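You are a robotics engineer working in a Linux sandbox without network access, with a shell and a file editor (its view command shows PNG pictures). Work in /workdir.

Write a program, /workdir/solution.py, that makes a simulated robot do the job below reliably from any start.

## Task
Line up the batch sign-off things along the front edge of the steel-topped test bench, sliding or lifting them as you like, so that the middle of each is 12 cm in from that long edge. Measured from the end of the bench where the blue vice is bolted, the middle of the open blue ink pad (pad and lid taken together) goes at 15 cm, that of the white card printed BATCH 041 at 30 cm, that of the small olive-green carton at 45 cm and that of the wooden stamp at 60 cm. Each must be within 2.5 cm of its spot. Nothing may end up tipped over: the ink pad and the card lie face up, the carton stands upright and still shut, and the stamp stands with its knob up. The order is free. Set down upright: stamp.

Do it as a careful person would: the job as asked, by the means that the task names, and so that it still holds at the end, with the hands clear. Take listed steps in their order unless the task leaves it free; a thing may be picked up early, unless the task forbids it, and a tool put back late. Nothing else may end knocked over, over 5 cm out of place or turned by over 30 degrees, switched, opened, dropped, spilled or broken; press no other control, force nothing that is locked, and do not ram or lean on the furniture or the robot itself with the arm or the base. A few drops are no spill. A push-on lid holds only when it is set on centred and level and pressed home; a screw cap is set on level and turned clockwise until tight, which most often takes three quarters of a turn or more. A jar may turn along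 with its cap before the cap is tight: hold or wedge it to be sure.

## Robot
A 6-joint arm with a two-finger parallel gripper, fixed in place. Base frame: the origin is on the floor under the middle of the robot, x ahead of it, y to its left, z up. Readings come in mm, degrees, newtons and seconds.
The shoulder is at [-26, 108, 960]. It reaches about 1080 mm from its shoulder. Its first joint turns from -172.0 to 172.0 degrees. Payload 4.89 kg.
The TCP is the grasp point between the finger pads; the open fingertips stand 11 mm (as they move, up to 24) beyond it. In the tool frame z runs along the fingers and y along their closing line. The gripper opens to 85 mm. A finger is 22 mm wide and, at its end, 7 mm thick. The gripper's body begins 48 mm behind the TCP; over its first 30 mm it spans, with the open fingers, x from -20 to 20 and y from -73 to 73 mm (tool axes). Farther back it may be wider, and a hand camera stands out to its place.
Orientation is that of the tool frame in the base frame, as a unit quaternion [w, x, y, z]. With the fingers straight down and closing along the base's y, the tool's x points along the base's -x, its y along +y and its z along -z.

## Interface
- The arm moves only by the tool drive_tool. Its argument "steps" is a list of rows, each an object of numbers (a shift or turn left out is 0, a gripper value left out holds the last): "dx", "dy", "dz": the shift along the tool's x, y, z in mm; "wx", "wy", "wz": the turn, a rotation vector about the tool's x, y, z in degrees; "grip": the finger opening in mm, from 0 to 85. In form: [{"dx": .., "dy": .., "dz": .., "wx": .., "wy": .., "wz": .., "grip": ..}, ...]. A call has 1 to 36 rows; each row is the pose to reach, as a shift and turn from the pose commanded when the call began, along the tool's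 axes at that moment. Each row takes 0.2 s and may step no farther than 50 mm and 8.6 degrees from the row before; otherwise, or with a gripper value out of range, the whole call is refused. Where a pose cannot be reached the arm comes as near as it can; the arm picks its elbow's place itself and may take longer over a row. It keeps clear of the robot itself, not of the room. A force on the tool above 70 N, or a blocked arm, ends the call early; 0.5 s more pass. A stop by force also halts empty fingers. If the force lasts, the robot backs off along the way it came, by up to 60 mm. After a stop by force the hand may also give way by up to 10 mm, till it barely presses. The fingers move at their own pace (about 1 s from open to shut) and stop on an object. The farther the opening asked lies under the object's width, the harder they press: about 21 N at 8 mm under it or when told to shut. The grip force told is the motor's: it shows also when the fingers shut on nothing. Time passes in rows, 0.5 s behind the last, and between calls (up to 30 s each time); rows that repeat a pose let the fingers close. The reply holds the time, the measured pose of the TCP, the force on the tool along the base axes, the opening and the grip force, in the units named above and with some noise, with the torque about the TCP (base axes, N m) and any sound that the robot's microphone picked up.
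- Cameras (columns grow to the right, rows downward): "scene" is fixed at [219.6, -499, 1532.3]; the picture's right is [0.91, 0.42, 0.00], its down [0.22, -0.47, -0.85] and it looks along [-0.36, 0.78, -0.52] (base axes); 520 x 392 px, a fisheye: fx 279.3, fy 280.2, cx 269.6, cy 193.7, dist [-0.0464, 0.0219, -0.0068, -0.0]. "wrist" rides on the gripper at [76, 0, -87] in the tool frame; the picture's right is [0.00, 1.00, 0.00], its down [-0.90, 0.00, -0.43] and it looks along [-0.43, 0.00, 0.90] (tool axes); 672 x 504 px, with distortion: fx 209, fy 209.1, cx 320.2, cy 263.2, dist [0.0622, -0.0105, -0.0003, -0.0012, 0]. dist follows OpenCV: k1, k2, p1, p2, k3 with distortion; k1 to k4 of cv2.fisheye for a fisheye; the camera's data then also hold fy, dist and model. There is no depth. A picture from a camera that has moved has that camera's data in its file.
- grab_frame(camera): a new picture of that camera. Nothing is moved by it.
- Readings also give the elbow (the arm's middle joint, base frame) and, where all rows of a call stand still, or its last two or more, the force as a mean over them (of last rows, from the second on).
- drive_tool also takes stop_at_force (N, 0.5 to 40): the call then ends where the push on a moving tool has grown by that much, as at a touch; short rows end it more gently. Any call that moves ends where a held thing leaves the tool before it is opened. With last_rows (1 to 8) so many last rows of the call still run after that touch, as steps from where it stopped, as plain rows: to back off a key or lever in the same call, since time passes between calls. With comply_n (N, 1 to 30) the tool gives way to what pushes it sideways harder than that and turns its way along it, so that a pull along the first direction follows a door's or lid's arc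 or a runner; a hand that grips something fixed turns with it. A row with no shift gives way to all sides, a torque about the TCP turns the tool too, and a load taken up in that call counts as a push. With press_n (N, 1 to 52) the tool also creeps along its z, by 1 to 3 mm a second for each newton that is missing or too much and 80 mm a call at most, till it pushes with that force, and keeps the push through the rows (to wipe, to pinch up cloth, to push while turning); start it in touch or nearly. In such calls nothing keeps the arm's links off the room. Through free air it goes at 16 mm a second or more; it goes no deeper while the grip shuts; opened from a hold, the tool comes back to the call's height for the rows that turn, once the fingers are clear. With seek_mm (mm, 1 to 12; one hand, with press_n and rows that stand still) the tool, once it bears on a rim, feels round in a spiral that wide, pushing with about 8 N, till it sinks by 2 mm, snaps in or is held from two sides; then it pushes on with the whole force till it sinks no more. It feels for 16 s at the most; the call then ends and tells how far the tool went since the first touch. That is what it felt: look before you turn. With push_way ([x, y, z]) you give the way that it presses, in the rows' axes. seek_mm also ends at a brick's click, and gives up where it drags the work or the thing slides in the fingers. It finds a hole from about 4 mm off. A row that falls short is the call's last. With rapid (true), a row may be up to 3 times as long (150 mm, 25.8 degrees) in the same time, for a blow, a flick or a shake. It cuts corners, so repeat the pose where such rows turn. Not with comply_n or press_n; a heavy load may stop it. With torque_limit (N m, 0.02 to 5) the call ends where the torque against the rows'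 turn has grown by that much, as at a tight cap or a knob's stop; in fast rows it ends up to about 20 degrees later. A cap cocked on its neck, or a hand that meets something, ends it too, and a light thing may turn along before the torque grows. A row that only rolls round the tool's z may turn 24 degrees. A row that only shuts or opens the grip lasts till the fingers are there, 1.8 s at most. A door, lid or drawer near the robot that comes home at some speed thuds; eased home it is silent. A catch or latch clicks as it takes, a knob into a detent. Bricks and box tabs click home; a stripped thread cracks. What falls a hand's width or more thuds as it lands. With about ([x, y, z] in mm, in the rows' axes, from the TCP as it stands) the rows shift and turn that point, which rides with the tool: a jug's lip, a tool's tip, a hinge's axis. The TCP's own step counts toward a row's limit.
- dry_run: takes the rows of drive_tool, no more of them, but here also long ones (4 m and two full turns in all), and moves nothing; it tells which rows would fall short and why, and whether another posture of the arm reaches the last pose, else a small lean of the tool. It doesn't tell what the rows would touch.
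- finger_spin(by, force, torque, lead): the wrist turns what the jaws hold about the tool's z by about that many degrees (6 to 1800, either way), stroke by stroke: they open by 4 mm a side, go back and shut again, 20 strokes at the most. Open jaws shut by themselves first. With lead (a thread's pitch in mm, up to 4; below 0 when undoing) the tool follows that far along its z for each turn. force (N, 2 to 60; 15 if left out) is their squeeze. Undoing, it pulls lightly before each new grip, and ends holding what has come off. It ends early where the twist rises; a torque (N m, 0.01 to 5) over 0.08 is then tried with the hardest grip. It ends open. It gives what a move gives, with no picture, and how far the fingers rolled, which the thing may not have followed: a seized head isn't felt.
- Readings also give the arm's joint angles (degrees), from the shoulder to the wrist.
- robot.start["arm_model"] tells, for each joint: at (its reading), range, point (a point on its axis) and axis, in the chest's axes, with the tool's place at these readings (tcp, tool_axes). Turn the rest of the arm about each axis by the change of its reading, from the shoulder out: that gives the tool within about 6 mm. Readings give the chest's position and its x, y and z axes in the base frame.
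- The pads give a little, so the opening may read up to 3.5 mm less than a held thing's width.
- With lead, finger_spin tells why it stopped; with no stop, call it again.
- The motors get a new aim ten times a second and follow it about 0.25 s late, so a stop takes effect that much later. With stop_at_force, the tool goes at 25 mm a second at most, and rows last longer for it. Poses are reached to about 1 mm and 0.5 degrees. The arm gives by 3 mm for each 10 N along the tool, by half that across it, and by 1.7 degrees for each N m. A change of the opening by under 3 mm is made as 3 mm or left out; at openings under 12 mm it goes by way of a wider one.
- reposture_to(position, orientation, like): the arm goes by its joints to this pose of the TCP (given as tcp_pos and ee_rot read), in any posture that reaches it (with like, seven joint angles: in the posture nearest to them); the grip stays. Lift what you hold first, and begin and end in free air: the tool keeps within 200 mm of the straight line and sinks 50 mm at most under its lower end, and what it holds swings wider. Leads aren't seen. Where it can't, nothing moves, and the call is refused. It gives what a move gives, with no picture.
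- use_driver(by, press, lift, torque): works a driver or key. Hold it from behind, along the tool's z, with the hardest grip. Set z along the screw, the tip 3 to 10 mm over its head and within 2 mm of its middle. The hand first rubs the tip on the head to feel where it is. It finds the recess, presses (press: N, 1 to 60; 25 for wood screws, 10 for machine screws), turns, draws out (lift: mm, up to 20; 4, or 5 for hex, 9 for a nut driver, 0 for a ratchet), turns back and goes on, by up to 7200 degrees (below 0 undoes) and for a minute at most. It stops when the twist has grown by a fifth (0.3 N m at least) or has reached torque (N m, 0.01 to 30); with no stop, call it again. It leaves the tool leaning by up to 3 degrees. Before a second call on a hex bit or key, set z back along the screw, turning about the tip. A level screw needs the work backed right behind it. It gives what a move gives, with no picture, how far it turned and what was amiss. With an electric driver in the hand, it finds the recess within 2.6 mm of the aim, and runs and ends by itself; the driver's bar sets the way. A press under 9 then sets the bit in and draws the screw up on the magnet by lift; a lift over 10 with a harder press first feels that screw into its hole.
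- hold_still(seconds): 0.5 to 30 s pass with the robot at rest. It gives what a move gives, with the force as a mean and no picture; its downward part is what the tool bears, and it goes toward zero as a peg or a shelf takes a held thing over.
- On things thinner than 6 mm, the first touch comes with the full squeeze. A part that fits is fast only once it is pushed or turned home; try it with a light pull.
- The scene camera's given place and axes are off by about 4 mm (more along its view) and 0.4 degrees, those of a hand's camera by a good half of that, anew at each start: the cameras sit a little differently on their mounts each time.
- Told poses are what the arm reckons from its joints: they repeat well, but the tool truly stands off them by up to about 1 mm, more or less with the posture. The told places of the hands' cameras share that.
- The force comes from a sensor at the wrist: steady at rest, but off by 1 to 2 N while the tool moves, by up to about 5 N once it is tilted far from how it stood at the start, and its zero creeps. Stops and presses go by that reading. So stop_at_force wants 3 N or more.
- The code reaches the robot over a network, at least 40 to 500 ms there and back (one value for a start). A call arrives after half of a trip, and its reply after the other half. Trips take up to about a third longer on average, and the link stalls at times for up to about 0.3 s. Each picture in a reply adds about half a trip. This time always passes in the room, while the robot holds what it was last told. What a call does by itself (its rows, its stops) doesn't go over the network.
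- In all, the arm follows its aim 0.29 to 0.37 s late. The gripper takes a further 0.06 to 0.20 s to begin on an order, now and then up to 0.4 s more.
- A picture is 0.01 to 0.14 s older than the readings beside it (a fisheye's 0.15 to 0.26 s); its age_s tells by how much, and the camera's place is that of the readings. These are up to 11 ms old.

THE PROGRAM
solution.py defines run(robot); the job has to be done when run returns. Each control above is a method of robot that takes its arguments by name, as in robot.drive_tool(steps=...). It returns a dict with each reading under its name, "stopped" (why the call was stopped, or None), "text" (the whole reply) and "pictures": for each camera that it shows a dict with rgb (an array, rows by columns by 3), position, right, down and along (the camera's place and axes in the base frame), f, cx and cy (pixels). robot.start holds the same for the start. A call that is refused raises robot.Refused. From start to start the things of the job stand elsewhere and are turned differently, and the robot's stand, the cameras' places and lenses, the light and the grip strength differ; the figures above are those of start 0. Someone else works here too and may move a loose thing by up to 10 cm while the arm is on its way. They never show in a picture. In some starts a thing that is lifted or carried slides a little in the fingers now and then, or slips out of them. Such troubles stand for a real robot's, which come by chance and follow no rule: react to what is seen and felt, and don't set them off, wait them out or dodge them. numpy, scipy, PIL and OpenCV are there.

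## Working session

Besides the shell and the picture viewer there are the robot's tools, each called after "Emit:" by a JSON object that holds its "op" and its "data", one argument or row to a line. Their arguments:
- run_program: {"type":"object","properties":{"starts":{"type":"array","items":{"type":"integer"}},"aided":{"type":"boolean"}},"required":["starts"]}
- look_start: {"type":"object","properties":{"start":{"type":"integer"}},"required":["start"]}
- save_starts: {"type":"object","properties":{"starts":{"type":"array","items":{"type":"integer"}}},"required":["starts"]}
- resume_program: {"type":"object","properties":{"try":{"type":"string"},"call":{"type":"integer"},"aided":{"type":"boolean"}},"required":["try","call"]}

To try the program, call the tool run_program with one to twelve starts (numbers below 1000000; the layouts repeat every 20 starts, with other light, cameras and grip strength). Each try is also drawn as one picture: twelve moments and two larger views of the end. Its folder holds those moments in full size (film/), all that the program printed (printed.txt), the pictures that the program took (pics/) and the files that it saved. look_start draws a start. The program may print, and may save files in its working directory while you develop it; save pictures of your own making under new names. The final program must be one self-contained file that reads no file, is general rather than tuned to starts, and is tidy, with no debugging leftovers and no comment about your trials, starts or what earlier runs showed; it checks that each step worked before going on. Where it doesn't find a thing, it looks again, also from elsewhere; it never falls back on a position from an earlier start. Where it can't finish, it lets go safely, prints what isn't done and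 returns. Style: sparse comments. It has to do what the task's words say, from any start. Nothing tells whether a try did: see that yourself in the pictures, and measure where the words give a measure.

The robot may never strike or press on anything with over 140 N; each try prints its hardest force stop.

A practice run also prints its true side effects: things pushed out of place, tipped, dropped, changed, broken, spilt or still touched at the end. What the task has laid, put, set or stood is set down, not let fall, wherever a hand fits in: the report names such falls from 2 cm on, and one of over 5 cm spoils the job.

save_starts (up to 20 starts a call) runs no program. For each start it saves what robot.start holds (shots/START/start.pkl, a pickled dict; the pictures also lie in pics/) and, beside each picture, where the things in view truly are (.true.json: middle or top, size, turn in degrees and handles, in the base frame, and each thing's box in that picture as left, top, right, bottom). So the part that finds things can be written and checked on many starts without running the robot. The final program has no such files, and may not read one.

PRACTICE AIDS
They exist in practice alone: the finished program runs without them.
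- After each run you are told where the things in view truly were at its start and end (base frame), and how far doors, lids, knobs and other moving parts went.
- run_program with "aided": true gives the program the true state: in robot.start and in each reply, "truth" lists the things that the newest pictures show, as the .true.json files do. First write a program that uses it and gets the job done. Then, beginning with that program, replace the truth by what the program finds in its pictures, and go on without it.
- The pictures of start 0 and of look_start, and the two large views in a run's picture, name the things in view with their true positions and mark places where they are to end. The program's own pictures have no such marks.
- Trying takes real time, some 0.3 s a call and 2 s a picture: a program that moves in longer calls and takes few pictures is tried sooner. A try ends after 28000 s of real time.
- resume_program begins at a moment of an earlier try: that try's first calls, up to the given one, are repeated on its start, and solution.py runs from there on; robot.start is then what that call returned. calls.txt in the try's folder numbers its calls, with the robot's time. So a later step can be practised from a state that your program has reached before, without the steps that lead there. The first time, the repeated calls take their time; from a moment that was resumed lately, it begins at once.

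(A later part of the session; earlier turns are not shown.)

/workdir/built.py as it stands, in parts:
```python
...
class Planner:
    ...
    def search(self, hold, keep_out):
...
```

View /workdir/runs/006_start0/film.png

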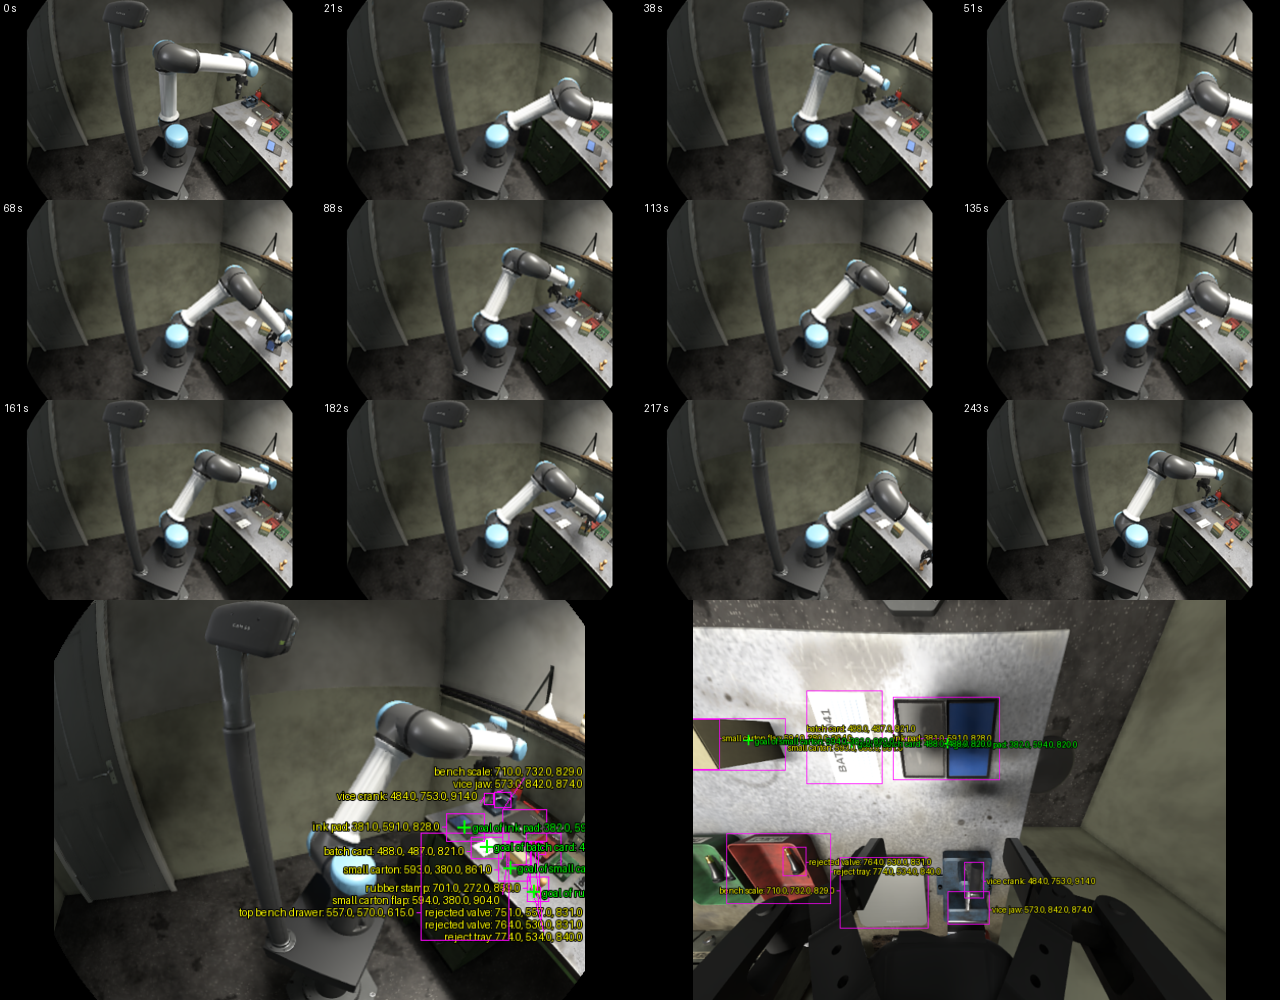

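Emit:
{"op": "run_program", "data": {
  "starts": [1,2,3,4,5,6,7,8,9,10],
  "aided": true
}}

```text
start 1: the program ran to its end; ended at 256 s after 116 calls; force stops 0; side effects: none; picture: runs/007_start1/film.png
truly, at the start (base frame, mm): ink pad middle [756.0, 262.0, 828.0], turned -110.0 degrees; front of the test bench top [884.0, 106.0, 820.0], turned -135.0 degrees; batch card middle [588.0, 470.0, 821.0], turned -115.0 degrees; small carton middle [672.0, 375.0, 861.0], turned -105.0 degrees; rubber stamp middle [817.0, 84.0, 859.0], turned -95.0 degrees; small carton flap middle [672.0, 375.0, 904.0], turned to -0.0 degrees (shut 0.0, open 100.0)
truly, at the end (base frame, mm): ink pad middle [385.0, 589.0, 828.0], turned -135.0 degrees; batch card middle [491.0, 488.0, 821.0], turned -135.0 degrees; small carton middle [596.0, 381.0, 861.0], turned -135.0 degrees; vice crank middle [484.0, 753.0, 914.0], turned to 0.0 degrees (shut 0.0, open 2520.0); vice jaw middle [573.0, 842.0, 874.0], slid to 0.0 (shut 0.0, open 28.0); small carton flap middle [596.0, 382.0, 904.0], turned to -0.0 degrees (shut 0.0, open 100.0); bench scale middle [710.0, 732.0, 829.0], turned -45.0 degrees; rejected valve middle [764.0, 530.0, 831.0], turned -37.0 degrees; reject tray middle [774.0, 534.0, 840.0], turned -135.0 degrees
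truly, parts that move: small carton flap turns from 0 (shut) to 100 (open) degrees: -0 at the start, -0 to 0.1 on the way, -0 at the end; vice crank turns from 0 (shut) to 2520 (open) degrees: 0 at the start, 0 to 0 on the way, 0 at the end; bench scale tare button slides from 0 (shut) to 2 (open) mm: -0 at the start, -0 to -0 on the way, -0 at the end; vice jaw slides from 0 (shut) to 28 (open) mm: 0 at the start, 0 to 0 on the way, 0 at the end; tally button slides from 0 (shut) to 4 (open) mm: -0 at the start, -0 to -0 on the way, -0 at the end; tally zero button slides from 0 (shut) to 4 (open) mm: -0 at the start, -0 to -0 on the way, -0 at the end
The ink pad is in place, 1 mm from its spot.
The batch card is in place, 6 mm from its spot.
The carton is in place, 4 mm from its spot.
The stamp is in place, 4 mm from its spot.

start 2: the program ran to its end; ended at 372 s after 146 calls; force stops 0; side effects: none; picture: runs/007_start2/film.png
truly, at the start (base frame, mm): ink pad middle [756.0, 333.0, 828.0], turned -110.0 degrees; front of the test bench top [884.0, 177.0, 820.0], turned -135.0 degrees; batch card middle [571.0, 612.0, 821.0], turned -115.0 degrees; small carton middle [684.0, 502.0, 861.0], turned -105.0 degrees; rubber stamp middle [776.0, 134.0, 859.0], turned -95.0 degrees; small carton flap middle [685.0, 503.0, 904.0], turned to -0.0 degrees (shut 0.0, open 100.0)
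truly, at the end (base frame, mm): ink pad middle [382.0, 660.0, 828.0], turned -135.0 degrees; front of the test bench top [884.0, 177.0, 820.0], turned -135.0 degrees; batch card middle [486.0, 559.0, 821.0], turned -134.0 degrees; small carton middle [592.0, 454.0, 861.0], turned -135.0 degrees; rubber stamp middle [706.0, 342.0, 859.0], turned -44.0 degrees; small carton flap middle [592.0, 455.0, 904.0], turned to 0.2 degrees (shut 0.0, open 100.0); dust cap middle [952.0, 432.0, 889.0], turned -135.0 degrees; pass tray middle [866.0, 513.0, 840.0], turned -135.0 degrees; passed valve middle [863.0, 519.0, 831.0], turned -47.0 degrees; capped sample valve middle [952.0, 432.0, 862.0], turned -135.0 degrees; passed valve middle [885.0, 503.0, 831.0], turned -46.0 degrees; passed valve middle [844.0, 540.0, 831.0], turned -53.0 degrees; reject tray middle [774.0, 605.0, 840.0], turned -135.0 degrees; rejected valve middle [764.0, 601.0, 831.0], turned -37.0 degrees; sample valve middle [983.0, 463.0, 862.0], turned -135.0 degrees; dust cap middle [1020.0, 364.0, 889.0], turned -135.0 degrees
truly, parts that move: small carton flap turns from 0 (shut) to 100 (open) degrees: -0 at the start, -0 to 0.2 on the way, 0.2 at the end; bench scale tare button slides from 0 (shut) to 2 (open) mm: -0 at the start, -0 to -0 on the way, -0 at the end; vice crank turns from 0 (shut) to 2520 (open) degrees: 0 at the start, 0 to 0 on the way, 0 at the end; vice jaw slides from 0 (shut) to 28 (open) mm: 0 at the start, 0 to 0 on the way, 0 at the end; tally button slides from 0 (shut) to 4 (open) mm: -0 at the start, -0 to -0 on the way, -0 at the end; tally zero button slides from 0 (shut) to 4 (open) mm: -0 at the start, -0 to -0 on the way, -0 at the end; top bench drawer slides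 from 0 (shut) to 380 (open) mm: 0 at the start, 0 to 0 on the way, 0 at the end
The ink pad is in place, 1 mm from its spot.
The batch card is in place, 5 mm from its spot.
The carton is in place, 5 mm from its spot.
The stamp is in place, 6 mm from its spot.

start 3: the program ran to its end; ended at 224 s after 103 calls; force stops 0; side effects: none; picture: runs/007_start3/film.png
truly, at the start (base frame, mm): ink pad middle [827.0, 333.0, 828.0], turned -110.0 degrees; front of the test bench top [955.0, 177.0, 820.0], turned -135.0 degrees; batch card middle [625.0, 612.0, 821.0], turned -115.0 degrees; small carton middle [742.0, 446.0, 861.0], turned -105.0 degrees; rubber stamp middle [788.0, 188.0, 859.0], turned -95.0 degrees; small carton flap middle [743.0, 446.0, 904.0], turned to -0.0 degrees (shut 0.0, open 100.0)
truly, at the end (base frame, mm): ink pad middle [451.0, 660.0, 828.0], turned -135.0 degrees; front of the test bench top [955.0, 177.0, 820.0], turned -135.0 degrees; batch card middle [559.0, 554.0, 821.0], turned -134.0 degrees; small carton middle [663.0, 448.0, 861.0], turned -135.0 degrees; rubber stamp middle [771.0, 340.0, 859.0], turned -47.0 degrees; vice crank middle [555.0, 824.0, 914.0], turned to 0.0 degrees (shut 0.0, open 2520.0); vice jaw middle [644.0, 913.0, 874.0], slid to 0.0 (shut 0.0, open 28.0); small carton flap middle [663.0, 448.0, 904.0], turned to -0.0 degrees (shut 0.0, open 100.0); bench scale middle [781.0, 803.0, 829.0], turned -45.0 degrees; rejected valve middle [835.0, 601.0, 831.0], turned -37.0 degrees; reject tray middle [845.0, 605.0, 840.0], turned -135.0 degrees; top bench drawer middle [628.0, 641.0, 615.0], slid to 0.0 (shut 0.0, open 380.0)
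truly, parts that move: small carton flap turns from 0 (shut) to 100 (open) degrees: -0 at the start, -0 to -0 on the way, -0 at the end; vice crank turns from 0 (shut) to 2520 (open) degrees: 0 at the start, 0 to 0 on the way, 0 at the end; bench scale tare button slides from 0 (shut) to 2 (open) mm: -0 at the start, -0 to -0 on the way, -0 at the end; vice jaw slides from 0 (shut) to 28 (open) mm: 0 at the start, 0 to 0 on the way, 0 at the end; tally button slides from 0 (shut) to 4 (open) mm: -0 at the start, -0 to -0 on the way, -0 at the end; tally zero button slides from 0 (shut) to 4 (open) mm: -0 at the start, -0 to -0 on the way, -0 at the end; top bench drawer slides from 0 (shut) to 380 (open) mm: 0 at the start, 0 to 0 on the way, 0 at the end; top left parts drawer slides from 0 (shut) to 110 (open) mm: 0 at the start, 0 to 0 on the way, 0 at the end
The ink pad is in place, 1 mm from its spot.
The batch card is in place, 3 mm from its spot.
The carton is in place, 2 mm from its spot.
The stamp is in place, 3 mm from its spot.

start 4: the program ran to its end; ended at 234 s after 86 calls; force stops 0; side effects: none; picture: runs/007_start4/film.png
truly, at the start (base frame, mm): ink pad middle [782.0, 229.0, 828.0], turned -110.0 degrees; front of the test bench top [884.0, 106.0, 820.0], turned -135.0 degrees; batch card middle [556.0, 476.0, 821.0], turned -115.0 degrees; small carton middle [672.0, 375.0, 861.0], turned -105.0 degrees; rubber stamp middle [849.0, 91.0, 859.0], turned -95.0 degrees
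truly, at the end (base frame, mm): ink pad middle [381.0, 590.0, 828.0], turned -135.0 degrees; front of the test bench top [884.0, 106.0, 820.0], turned -135.0 degrees; batch card middle [493.0, 483.0, 821.0], turned -134.0 degrees; small carton middle [592.0, 375.0, 861.0], turned -135.0 degrees; rubber stamp middle [699.0, 269.0, 859.0], turned -46.0 degrees; vice crank middle [484.0, 753.0, 914.0], turned to 0.0 degrees (shut 0.0, open 2520.0); vice jaw middle [573.0, 842.0, 874.0], slid to 0.0 (shut 0.0, open 28.0); small carton flap middle [593.0, 375.0, 904.0], turned to -0.0 degrees (shut 0.0, open 100.0); bench scale middle [710.0, 732.0, 829.0], turned -45.0 degrees; rejected valve middle [764.0, 530.0, 831.0], turned -37.0 degrees; reject tray middle [774.0, 534.0, 840.0], turned -135.0 degrees
truly, parts that move: small carton flap turns from 0 (shut) to 100 (open) degrees: -0 at the start, -0 to 0.1 on the way, -0 at the end; vice crank turns from 0 (shut) to 2520 (open) degrees: 0 at the start, 0 to 0 on the way, 0 at the end; bench scale tare button slides from 0 (shut) to 2 (open) mm: -0 at the start, -0 to -0 on the way, -0 at the end; vice jaw slides from 0 (shut) to 28 (open) mm: 0 at the start, 0 to 0 on the way, 0 at the end; tally button slides from 0 (shut) to 4 (open) mm: -0 at the start, -0 to -0 on the way, -0 at the end; tally zero button slides from 0 (shut) to 4 (open) mm: -0 at the start, -0 to -0 on the way, -0 at the end
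The ink pad is in place, 1 mm from its spot.
The batch card is in place, 3 mm from its spot.
The carton is in place, 3 mm from its spot.
The stamp is in place, 3 mm from its spot.

start 5: the program ran to its end; ended at 243 s after 108 calls; force stops 0; side effects: none; picture: runs/007_start5/film.png
truly, at the start (base frame, mm): ink pad middle [827.0, 262.0, 828.0], turned -110.0 degrees; front of the test bench top [955.0, 106.0, 820.0], turned -135.0 degrees; batch card middle [639.0, 556.0, 821.0], turned -115.0 degrees; small carton middle [724.0, 450.0, 861.0], turned -105.0 degrees; rubber stamp middle [870.0, 111.0, 859.0], turned -95.0 degrees; small carton flap middle [724.0, 450.0, 904.0], turned to -0.0 degrees (shut 0.0, open 100.0)
truly, at the end (base frame, mm): ink pad middle [453.0, 589.0, 828.0], turned -135.0 degrees; front of the test bench top [955.0, 106.0, 820.0], turned -135.0 degrees; batch card middle [561.0, 485.0, 821.0], turned -135.0 degrees; small carton middle [665.0, 377.0, 861.0], turned -135.0 degrees; rubber stamp middle [775.0, 269.0, 859.0], turned -47.0 degrees; vice crank middle [555.0, 753.0, 914.0], turned to 0.0 degrees (shut 0.0, open 2520.0); vice jaw middle [644.0, 842.0, 874.0], slid to 0.0 (shut 0.0, open 28.0); small carton flap middle [666.0, 377.0, 904.0], turned to 0.0 degrees (shut 0.0, open 100.0); bench scale middle [781.0, 732.0, 829.0], turned -45.0 degrees; rejected valve middle [835.0, 530.0, 831.0], turned -37.0 degrees; reject tray middle [845.0, 534.0, 840.0], turned -135.0 degrees; top bench drawer middle [628.0, 570.0, 615.0], slid to 0.0 (shut 0.0, open 380.0)
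truly, parts that move: small carton flap turns from 0 (shut) to 100 (open) degrees: -0 at the start, -0 to -0 on the way, 0 at the end; vice crank turns from 0 (shut) to 2520 (open) degrees: 0 at the start, 0 to 0 on the way, 0 at the end; bench scale tare button slides from 0 (shut) to 2 (open) mm: -0 at the start, -0 to -0 on the way, -0 at the end; vice jaw slides from 0 (shut) to 28 (open) mm: 0 at the start, 0 to 0 on the way, 0 at the end; tally button slides from 0 (shut) to 4 (open) mm: -0 at the start, -0 to -0 on the way, -0 at the end; tally zero button slides from 0 (shut) to 4 (open) mm: -0 at the start, -0 to -0 on the way, -0 at the end; top bench drawer slides from 0 (shut) to 380 (open) mm: 0 at the start, 0 to 0 on the way, 0 at the end
The ink pad is in place, 0 mm from its spot.
The batch card is in place, 3 mm from its spot.
The carton is in place, 0 mm from its spot.
The stamp is in place, 4 mm from its spot.

start 6: the program ran to its end; ended at 240 s after 90 calls; force stops 0; side effects: none; picture: runs/007_start6/film.png
truly, at the start (base frame, mm): ink pad middle [745.0, 231.0, 828.0], turned -110.0 degrees; front of the test bench top [919.0, 142.0, 820.0], turned -135.0 degrees; batch card middle [587.0, 481.0, 821.0], turned -115.0 degrees; small carton middle [635.0, 345.0, 861.0], turned -105.0 degrees; rubber stamp middle [855.0, 50.0, 859.0], turned -95.0 degrees; small carton flap middle [635.0, 346.0, 904.0], turned to -0.0 degrees (shut 0.0, open 100.0); vice crank middle [520.0, 789.0, 914.0], turned to 0.0 degrees (shut 0.0, open 2520.0); rejected valve middle [799.0, 566.0, 831.0], turned -37.0 degrees; reject tray middle [810.0, 569.0, 840.0], turned -135.0 degrees; rejected valve middle [787.0, 592.0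, 831.0], turned -40.0 degrees
truly, at the end (base frame, mm): ink pad middle [417.0, 627.0, 828.0], turned -135.0 degrees; front of the test bench top [919.0, 142.0, 820.0], turned -135.0 degrees; batch card middle [526.0, 517.0, 821.0], turned -134.0 degrees; small carton middle [629.0, 414.0, 861.0], turned -134.0 degrees; rubber stamp middle [733.0, 310.0, 859.0], turned -41.0 degrees; vice crank middle [520.0, 789.0, 914.0], turned to 0.0 degrees (shut 0.0, open 2520.0); vice jaw middle [608.0, 877.0, 874.0], slid to 0.0 (shut 0.0, open 28.0); small carton flap middle [629.0, 414.0, 904.0], turned to -0.0 degrees (shut 0.0, open 100.0); bench scale middle [746.0, 767.0, 829.0], turned -45.0 degrees; rejected valve middle [799.0, 566.0, 831.0], turned -37.0 degrees; reject tray middle [810.0, 569.0, 840.0], turned -135.0 degrees; top bench drawer middle [592.0, 605.0, 615.0], slid to 0.0 (shut 0.0, open 380.0)
truly, parts that move: small carton flap turns from 0 (shut) to 100 (open) degrees: -0 at the start, -0 to 0.1 on the way, -0 at the end; vice crank turns from 0 (shut) to 2520 (open) degrees: 0 at the start, 0 to 0 on the way, 0 at the end; bench scale tare button slides from 0 (shut) to 2 (open) mm: -0 at the start, -0 to -0 on the way, -0 at the end; vice jaw slides from 0 (shut) to 28 (open) mm: 0 at the start, 0 to 0 on the way, 0 at the end; tally button slides from 0 (shut) to 4 (open) mm: -0 at the start, -0 to -0 on the way, -0 at the end; tally zero button slides from 0 (shut) to 4 (open) mm: -0 at the start, -0 to -0 on the way, -0 at the end; top bench drawer slides from 0 (shut) to 380 (open) mm: 0 at the start, 0 to 0 on the way, 0 at the end; gauge lifting knob slides from 0 (shut) to 40 (open) mm: -0 at the start, -0 to -0 on the way, -0 at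 the end
The ink pad is in place, 2 mm from its spot.
The batch card is in place, 1 mm from its spot.
The carton is in place, 2 mm from its spot.
The stamp is in place, 3 mm from its spot.

start 7: the program ran to its end; ended at 230 s after 87 calls; force stops 0; side effects: none; picture: runs/007_start7/film.png
truly, at the start (base frame, mm): ink pad middle [792.0, 297.0, 828.0], turned -110.0 degrees; front of the test bench top [919.0, 142.0, 820.0], turned -135.0 degrees; batch card middle [578.0, 484.0, 821.0], turned -115.0 degrees; small carton middle [707.0, 410.0, 861.0], turned -105.0 degrees; rubber stamp middle [865.0, 57.0, 859.0], turned -95.0 degrees
truly, at the end (base frame, mm): ink pad middle [415.0, 625.0, 828.0], turned -135.0 degrees; batch card middle [527.0, 515.0, 821.0], turned -134.0 degrees; small carton middle [628.0, 412.0, 861.0], turned -135.0 degrees; vice crank middle [520.0, 789.0, 914.0], turned to 0.0 degrees (shut 0.0, open 2520.0); vice jaw middle [608.0, 877.0, 874.0], slid to 0.0 (shut 0.0, open 28.0); small carton flap middle [628.0, 413.0, 904.0], turned to -0.0 degrees (shut 0.0, open 100.0); bench scale middle [746.0, 767.0, 829.0], turned -45.0 degrees; rejected valve middle [799.0, 566.0, 831.0], turned -37.0 degrees; reject tray middle [810.0, 569.0, 840.0], turned -135.0 degrees; top bench drawer middle [592.0, 605.0, 615.0], slid to 0.0 (shut 0.0, open 380.0)
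truly, parts that move: small carton flap turns from 0 (shut) to 100 (open) degrees: -0 at the start, -0 to 0.1 on the way, -0 at the end; bench scale tare button slides from 0 (shut) to 2 (open) mm: -0 at the start, -0 to -0 on the way, -0 at the end; vice crank turns from 0 (shut) to 2520 (open) degrees: 0 at the start, 0 to 0 on the way, 0 at the end; vice jaw slides from 0 (shut) to 28 (open) mm: 0 at the start, 0 to 0 on the way, 0 at the end; tally button slides from 0 (shut) to 4 (open) mm: -0 at the start, -0 to -0 on the way, -0 at the end; tally zero button slides from 0 (shut) to 4 (open) mm: -0 at the start, -0 to -0 on the way, -0 at the end; top bench drawer slides from 0 (shut) to 380 (open) mm: 0 at the start, 0 to 0 on the way, 0 at the end; gauge lifting knob slides from 0 (shut) to 40 (open) mm: -0 at the start, -0 to -0 on the way, -0 at the end
The ink pad is in place, 2 mm from its spot.
The batch card is in place, 1 mm from its spot.
The carton is in place, 2 mm from its spot.
The stamp is in place, 2 mm from its spot.

start 8: the program ran to its end; ended at 284 s after 115 calls; force stops 0; side effects: none; picture: runs/007_start8/film.png
truly, at the start (base frame, mm): ink pad middle [756.0, 262.0, 828.0], turned -110.0 degrees; front of the test bench top [884.0, 106.0, 820.0], turned -135.0 degrees; batch card middle [576.0, 492.0, 821.0], turned -115.0 degrees; small carton middle [664.0, 398.0, 861.0], turned -105.0 degrees; rubber stamp middle [848.0, 135.0, 859.0], turned -95.0 degrees; vice crank middle [484.0, 753.0, 914.0], turned to 0.0 degrees (shut 0.0, open 2520.0); small carton flap middle [664.0, 399.0, 904.0], turned to -0.0 degrees (shut 0.0, open 100.0)
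truly, at the end (base frame, mm): ink pad middle [381.0, 591.0, 828.0], turned -135.0 degrees; front of the test bench top [884.0, 106.0, 820.0], turned -135.0 degrees; batch card middle [488.0, 488.0, 821.0], turned -135.0 degrees; small carton middle [593.0, 383.0, 861.0], turned -135.0 degrees; rubber stamp middle [706.0, 268.0, 859.0], turned -47.0 degrees; vice crank middle [484.0, 753.0, 914.0], turned to 0.0 degrees (shut 0.0, open 2520.0); vice jaw middle [573.0, 842.0, 874.0], slid to 0.0 (shut 0.0, open 28.0); small carton flap middle [594.0, 383.0, 904.0], turned to 0.0 degrees (shut 0.0, open 100.0); bench scale middle [710.0, 732.0, 829.0], turned -45.0 degrees; rejected valve middle [764.0, 530.0, 831.0], turned -37.0 degrees; reject tray middle [774.0, 534.0, 840.0], turned -135.0 degrees; top bench drawer middle [557.0, 570.0, 615.0], slid to 0.0 (shut 0.0, open 380.0)
truly, parts that move: vice crank turns from 0 (shut) to 2520 (open) degrees: 0 at the start, 0 to 0 on the way, 0 at the end; small carton flap turns from 0 (shut) to 100 (open) degrees: -0 at the start, -0 to 0.1 on the way, 0 at the end; bench scale tare button slides from 0 (shut) to 2 (open) mm: -0 at the start, -0 to -0 on the way, -0 at the end; vice jaw slides from 0 (shut) to 28 (open) mm: 0 at the start, 0 to 0 on the way, 0 at the end; tally button slides from 0 (shut) to 4 (open) mm: -0 at the start, -0 to -0 on the way, -0 at the end; tally zero button slides from 0 (shut) to 4 (open) mm: -0 at the start, -0 to -0 on the way, -0 at the end; top bench drawer slides from 0 (shut) to 380 (open) mm: 0 at the start, 0 to 0 on the way, 0 at the end; top left parts drawer slides from 0 (shut) to 110 (open) mm: 0 at the start, 0 to 0 on the way, 0 at the end
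The ink pad is in place, 2 mm from its spot.
The batch card is in place, 7 mm from its spot.
The carton is in place, 6 mm from its spot.
The stamp is in place, 7 mm from its spot.

start 9: the program ran to its end; ended at 261 s after 110 calls; force stops 0; side effects: none; picture: runs/007_start9/film.png
truly, at the start (base frame, mm): ink pad middle [792.0, 269.0, 828.0], turned -110.0 degrees; front of the test bench top [919.0, 141.0, 820.0], turned -135.0 degrees; batch card middle [593.0, 550.0, 821.0], turned -115.0 degrees; small carton middle [707.0, 410.0, 861.0], turned -105.0 degrees; rubber stamp middle [873.0, 156.0, 859.0], turned -95.0 degrees; vice crank middle [520.0, 788.0, 914.0], turned to 0.0 degrees (shut 0.0, open 2520.0)
truly, at the end (base frame, mm): ink pad middle [418.0, 625.0, 828.0], turned -135.0 degrees; front of the test bench top [919.0, 141.0, 820.0], turned -135.0 degrees; batch card middle [524.0, 520.0, 821.0], turned -135.0 degrees; small carton middle [629.0, 413.0, 861.0], turned -135.0 degrees; rubber stamp middle [738.0, 303.0, 859.0], turned -45.0 degrees; vice crank middle [520.0, 788.0, 914.0], turned to 0.0 degrees (shut 0.0, open 2520.0); vice jaw middle [609.0, 877.0, 874.0], slid to 0.0 (shut 0.0, open 28.0); small carton flap middle [629.0, 414.0, 904.0], turned to 0.2 degrees (shut 0.0, open 100.0); bench scale middle [746.0, 767.0, 829.0], turned -45.0 degrees; rejected valve middle [800.0, 566.0, 831.0], turned -37.0 degrees; reject tray middle [810.0, 569.0, 840.0], turned -135.0 degrees; top bench drawer middle [592.0, 605.0, 615.0], slid to 0.0 (shut 0.0, open 380.0)
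truly, parts that move: vice crank turns from 0 (shut) to 2520 (open) degrees: 0 at the start, 0 to 0 on the way, 0 at the end; small carton flap turns from 0 (shut) to 100 (open) degrees: -0 at the start, -0 to 0.3 on the way, 0.2 at the end; bench scale tare button slides from 0 (shut) to 2 (open) mm: -0 at the start, -0 to -0 on the way, -0 at the end; vice jaw slides from 0 (shut) to 28 (open) mm: 0 at the start, 0 to 0 on the way, 0 at the end; tally button slides from 0 (shut) to 4 (open) mm: -0 at the start, -0 to -0 on the way, -0 at the end; tally zero button slides from 0 (shut) to 4 (open) mm: -0 at the start, -0 to -0 on the way, -0 at the end; top bench drawer slides from 0 (shut) to 380 (open) mm: 0 at the start, 0 to 0 on the way, 0 at the end; top left parts drawer slides from 0 (shut) to 110 (open) mm: 0 at the start, 0 to 0 on the way, 0 at the end
The ink pad is in place, 0 mm from its spot.
The batch card is in place, 5 mm from its spot.
The carton is in place, 2 mm from its spot.
The stamp is in place, 5 mm from its spot.

start 10: the program ran to its end; ended at 285 s after 118 calls; force stops 0; side effects: none; picture: runs/007_start10/film.png
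truly, at the start (base frame, mm): ink pad middle [848.0, 275.0, 828.0], turned -110.0 degrees; front of the test bench top [919.0, 142.0, 820.0], turned -135.0 degrees; batch card middle [609.0, 535.0, 821.0], turned -115.0 degrees; small carton middle [707.0, 410.0, 861.0], turned -105.0 degrees; rubber stamp middle [814.0, 130.0, 859.0], turned -95.0 degrees; small carton flap middle [707.0, 411.0, 904.0], turned to -0.0 degrees (shut 0.0, open 100.0)
truly, at the end (base frame, mm): ink pad middle [418.0, 624.0, 828.0], turned -135.0 degrees; front of the test bench top [919.0, 142.0, 820.0], turned -135.0 degrees; batch card middle [525.0, 520.0, 821.0], turned -135.0 degrees; small carton middle [629.0, 412.0, 861.0], turned -135.0 degrees; rubber stamp middle [737.0, 304.0, 859.0], turned -46.0 degrees; vice crank middle [520.0, 789.0, 914.0], turned to 0.0 degrees (shut 0.0, open 2520.0); vice jaw middle [608.0, 877.0, 874.0], slid to 0.0 (shut 0.0, open 28.0); small carton flap middle [629.0, 413.0, 904.0], turned to -0.0 degrees (shut 0.0, open 100.0); bench scale middle [746.0, 767.0, 829.0], turned -45.0 degrees; rejected valve middle [799.0, 566.0, 831.0], turned -37.0 degrees; reject tray middle [810.0, 569.0, 840.0], turned -135.0 degrees; top bench drawer middle [592.0, 605.0, 615.0], slid to 0.0 (shut 0.0, open 380.0)
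truly, parts that move: small carton flap turns from 0 (shut) to 100 (open) degrees: -0 at the start, -0 to -0 on the way, -0 at the end; vice crank turns from 0 (shut) to 2520 (open) degrees: 0 at the start, 0 to 0 on the way, 0 at the end; bench scale tare button slides from 0 (shut) to 2 (open) mm: -0 at the start, -0 to -0 on the way, -0 at the end; vice jaw slides from 0 (shut) to 28 (open) mm: 0 at the start, 0 to 0 on the way, 0 at the end; tally button slides from 0 (shut) to 4 (open) mm: -0 at the start, -0 to -0 on the way, -0 at the end; tally zero button slides from 0 (shut) to 4 (open) mm: -0 at the start, -0 to -0 on the way, -0 at the end; top bench drawer slides from 0 (shut) to 380 (open) mm: 0 at the start, 0 to 0 on the way, 0 at the end; top left parts drawer slides from 0 (shut) to 110 (open) mm: 0 at the start, 0 to 0 on the way, 0 at the end
The ink pad is in place, 1 mm from its spot.
The batch card is in place, 3 mm from its spot.
The carton is in place, 1 mm from its spot.
The stamp is in place, 3 mm from its spot.
```

```bash
cd /workdir && cat > summ.py <<'E'
import sys, glob, re
for d in sorted(glob.glob(sys.argv[1]), key=lambda s:int(s.split('start')[-1])):
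    L=open(d+'/dbg.txt').read().split('\n')
    ch=[re.search(r"\('(\w+)",l).group(1)[:4]+('*' if 'PARK' in l else '') for l in L if 'choose' in l and "('" in l]
    print(d.split('_')[-1], [l.split('bench err')[1] for l in L if 'bench err' in l][-1:], ' '.join(ch), '|', L[-2].split('FINAL')[-1].replace(' tilt ','/'))
    for l in L:
        big=any(max(abs(float(a)),abs(float(b)))>6 for a,b in re.findall(r'e\((-?\d+),(-?\d+),',l))
        if big or 'UNSEEN' in l or 'False' in l or 'SOUND' in l or ('stop:' in l and 'force on the tool chan' not in l): print('    ',l[:230])
E
python3 summ.py 'runs/007_*'; cat runs/007_start2/dbg.txt | cut -c1-220
```

```text
start1 [' [ 4.7  1.5 -0.5] -0.05 side 1.4 rise 1.0'] ink batc batc cart stam stam |  ink pad 6/0 | batch card 3/0 | carton 2/0 | stamp 2/0 pics 28 cpu 12
      93  207.7     stop: stopped in row 18: the held thing left the to [708.5, 264.9, 897.1] [0.2, 0.3, -0.2] 21.5
start2 [' [ 3.1  0.4 -0.5] -0.09 side -3.1 rise 0.0'] ink ink ink batc batc cart stam batc |  ink pad 5/0 | batch card 2/0 | carton 2/0 | stamp 7/0 pics 37 cpu 15
      26   69.1 take False 27.3 85.2 0.0 [0.0, -0.4, 1.0]
      43  108.3     stop: stopped in row 6: the held thing left the too [687.9, 335.1, 853.9] [0.0, -0.1, -0.3] 62.8
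start3 [' [ 2.3 -4.1 -1. ] -0.09 side -0.6 rise -0.5'] ink batc batc cart stam |  ink pad 5/0 | batch card 5/0 | carton 5/0 | stamp 7/0 pics 26 cpu 11
start4 [' [ 2.5 -4.6 -1. ] -0.07 side 1.4 rise -0.5'] ink batc cart stam |  ink pad 4/0 | batch card 7/0 | carton 7/0 | stamp 7/0 pics 21 cpu 10
      19   53.8 survey ink pad [687 148 115] e(-1,-3,-0) | batch card [354 163  20] e(0,-2,0) | carton [509 175  30] e(2,-1,0) | stamp [840  98 162] e(7,-2,32)
start5 [' [ 3.3 -2.1 -1.4] -0.06 side 0.5 rise -1.9'] ink ink batc batc cart stam |  ink pad 5/0 | batch card 3/0 | carton 5/0 | stamp 8/0 pics 27 cpu 12
      20   45.0 survey ink pad [646 152 115] e(0,-0,0) | batch card [305 227  20] e(0,0,0) | carton [443 213  30] e(3,0,-0) | stamp [789  75 154] e(7,-1,24)
      24   55.7 take False 28.1 85.1 0.8 [0.9, 0.2, 0.4]
start6 [' [ 1.6 -2.7 -0.9] 0.02 side 2.3 rise 2.2'] ink batc cart stam |  ink pad 3/0 | batch card 7/0 | carton 4/0 | stamp 3/0 pics 22 cpu 10
start7 [' [ 3.2 -3.9 -1.1] -0.05 side -2.3 rise 0.5'] ink batc cart stam |  ink pad 5/0 | batch card 10/0 | carton 6/0 | stamp 4/0 pics 21 cpu 10
start8 [' [ 2.8  1.4 -0.2] -0.03 side -0.8 rise -1.3'] ink ink batc batc cart stam |  ink pad 3/0 | batch card 0/0 | carton 2/0 | stamp 10/0 pics 30 cpu 13
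      26   66.0 take False 27.6 85.1 0.7 [0.5, -0.2, 1.0]
start9 [' [ 2.8 -1.8 -1.4] -0.06 side 0.3 rise 1.5'] ink batc batc batc cart stam |  ink pad 4/0 | batch card 3/0 | carton 4/0 | stamp 8/0 pics 29 cpu 12
      44  104.9 approach False batch card UNSEEN [328 191  20] e(1,-0,0)
start10 [' [ 3.6 -3.  -1. ] -0.02 side 0.6 rise -2.3'] ink batc batc cart stam stam |  ink pad 6/0 | batch card 4/0 | carton 6/0 | stamp 8/0 pics 29 cpu 12
      93  226.2     stop: stopped in row 6: the held thing left the too [800.1, 200.0, 895.4] [-0.3, -0.2, -1.3] 21.5
  8   16.3 bench err [ 3.1  0.4 -0.5] -0.09 side -3.1 rise 0.0
 14   39.3     stop: stopped in row 9: the force on the tool chang [312.8, 633.5, 844.2] [-0.3, -0.1, 1.0] 29.6
 15   42.2 bench err [ 3.1  0.4 -0.5] -0.09 side -3.1 rise 0.0
 22   56.5 survey ink pad [647 152 115] e(1,2,-0) | batch card [319 218  20] e(1,2,-0) | carton [477 222  30] e(2,3,-0) | stamp [802  25 130] e(1,1,0)
 22   56.5 choose 0.3s ('ink pad', 0, 85, [[647, 152, 115], [467, 92, 100], [377, 82, 100], [150, 120, 90]]) None
 24   60.5 approach True ink pad [646 152 115] e(0,2,-0)
 26   69.1     stop: stopped in row 20: the force on the tool chan [724.8, 345.7, 846.8] [0.0, -0.4, 1.0] 85.2
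 26   69.1   TRUE ink pad [649. 150. 115.   0.   0.] -> [699. 120. 116.   0.   0.]
 26   69.1 take False 27.3 85.2 0.0 [0.0, -0.4, 1.0]
 33   83.2 survey ink pad [698 122 116] e(1,1,0) | batch card [316 219  20] e(-1,3,-0) | carton [477 222  29] e(2,3,-1) | stamp [802  26 130] e(1,1,0)
 33   83.2 choose 0.4s ('ink pad', 0, 85, [[698, 122, 116], [408, 92, 86], [168, 102, 86], [150, 120, 90]]) None
 35   87.1 approach True ink pad [696 122 116] e(-1,1,0)
 41  103.8 take True 24.1 72.4 21.9 [-1.5, -0.5, 6.9]
 42  106.1   TRUE ink pad [700. 120. 116.   0.   0.] -> [699. 120. 117.   3.   4.]
 43  108.3     stop: stopped in row 6: the held thing left the too [687.9, 335.1, 853.9] [0.0, -0.1, -0.3] 62.8
 43  108.3   TRUE ink pad [699. 120. 117.   3.   4.] -> [669. 116. 113.   0.   0.]
 51  124.1 survey ink pad [666 119 113] e(1,2,0) | batch card [317 220  20] e(-0,3,-0) | carton [477 222  29] e(2,3,-1) | stamp [801  25 130] e(1,1,0)
 51  124.1 choose 0.3s ('ink pad', 0, 85, [[666, 119, 113], [376, 79, 98], [150, 120, 90]]) None
 53  128.2 approach True ink pad [665 119 113] e(-0,3,-0)
 59  144.6 take True 24.6 72.4 22.2 [-1.3, 0.2, 7.3]
 60  146.9   TRUE ink pad [670. 117. 113.   0.   0.] -> [668. 115. 113.   2.   6.]
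 61  152.1   TRUE ink pad [668. 115. 113.   2.   6.] -> [396.  76. 100.   1.  10.]
 62  157.3   TRUE ink pad [396.  76. 100.   1.  10.] -> [153. 117.  90.   1.  11.]
 63  159.7     stop: stopped in row 7: the force on the tool chang [360.7, 687.3, 845.2] [-0.9, -0.8, 0.0] 72.4
 63  159.7   TRUE ink pad [153. 117.  90.   1.  11.] -> [153. 117.  90.   0.   0.]
 63  159.7 set_down dz 1.1 72.4
 71  176.7 survey ink pad [151 120  90] e(0,3,-0) | batch card [319 218  20] e(1,2,0) | carton [477 221  29] e(2,3,-1) | stamp [802  26 130] e(1,1,-0)
 71  176.7 choose 0.2s ('batch card', 0, 56, [[319, 218, 20], [319, 198, 20], [300, 120, 0]]) None
 73  182.3 approach True batch card [322 218  20] e(5,1,-0)
 76  193.0     stop: stopped in row 21: the force on the tool chan [575.0, 609.8, 842.4] [-0.3, -0.4, 1.6] 56.4
 78  199.7   TRUE batch card [321. 216.  20.   0.   0.] -> [303. 134.   4.   0.   0.]
 86  217.4 survey ink pad [150 120  90] e(-1,3,-0) | batch card [300 135   4] e(0,2,-0) | carton [477 221  29] e(1,3,-1) | stamp [802  25 130] e(1,1,0)
 86  217.4 choose 0.1s ('batch card', 0, 56, [[300, 135, 4], [300, 120, 0]]) None
 88  223.0 approach True batch card [304 134   4] e(4,1,-0)
 91  233.9     stop: stopped in row 22: the force on the tool chan [503.5, 564.2, 842.4] [-0.6, -0.7, 1.4] 56.4
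 93  238.3   TRUE batch card [303. 133.   4.   0.   0.] -> [298. 122.   1.   0.   0.]
101  255.9 survey ink pad [150 120  90] e(-0,3,-0) | batch card [296 123   0] e(1,2,-1) | carton [477 221  29] e(2,3,-1) | stamp [802  25 130] e(1,1,-0)
101  255.9 choose 0.1s ('carton', 0, 70, [[477, 221, 29], [450, 120, 0]]) None
103  260.8 approach True carton [481 221  30] e(5,2,0)
107  272.7 take True 58.3 49.7 23.4 [-0.4, -0.4, 0.8]
108  275.0   TRUE carton [479. 218.  30.   0.   0.] -> [478. 218.  30.   1.  11.]
109  278.5   TRUE carton [478. 218.  30.   1.  11.] -> [448. 120.   0.   0.  12.]
110  280.9     stop: stopped in row 8: the force on the tool chang [596.0, 450.0, 877.9] [-0.3, -0.2, 0.5] 49.7
110  280.9   TRUE carton [448. 120.   0.   0.  12.] -> [448. 120.   0.   0.   0.]
110  280.9 set_down dz 0.1 49.7
117  296.2 survey ink pad [152 120  90] e(2,3,-0) | batch card [296 124   0] e(-0,3,-1) | carton [445 122   0] e(1,2,-0) | stamp [802  25 130] e(1,1,-0)
117  296.2 choose 0.2s ('stamp', 0, 56, [[802, 25, 130], [752, 105, 145], [600, 120, 180]]) None
119  300.1 approach True stamp [797  28 129] e(-4,4,-1)
123  311.7 take True 64.3 31.2 23.4 [-0.6, -0.7, 0.4]
124  314.0   TRUE stamp [803.  23. -50.   0.   0.] -> [803.  23. -50.   1.  12.]
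125  319.2   TRUE stamp [803.  23. -50.   1.  12.] -> [607. 120.   1.   1.  12.]
126  321.8     stop: stopped in row 8: the force on the tool chang [702.2, 344.1, 884.2] [-0.5, 0.0, 0.2] 31.2
126  321.8   TRUE stamp [607. 120.   1.   1.  12.] -> [608. 120.   1.   1.   0.]
126  321.8 set_down dz 0.4 31.2
133  337.7 survey ink pad [151 120  90] e(0,3,-0) | batch card [293 124   1] e(-3,3,-0) | carton [444 123   0] e(-0,3,-0) | stamp [605 123   0] e(0,1,-1)
133  337.7 choose 0.1s ('batch card', 0, 56, [[293, 124, 1], [300, 120, 0]]) None
135  343.0 approach True batch card [300 122   1] e(5,1,-0)
138  353.6     stop: stopped in row 21: the force on the tool chan [491.9, 557.4, 842.2] [-0.6, -0.4, 0.8] 56.4
146  371.6 survey ink pad [150 120  90] e(0,3,-0) | batch card [296 122   1] e(1,3,-0) | carton [445 122   0] e(1,2,0) | stamp [605 123   0] e(1,2,-1)
146  371.6 choose 0.0s None None
146  371.6 FINAL ink pad 5 tilt 0 | batch card 2 tilt 0 | carton 2 tilt 0 | stamp 7 tilt 0 pics 37 cpu 15
```

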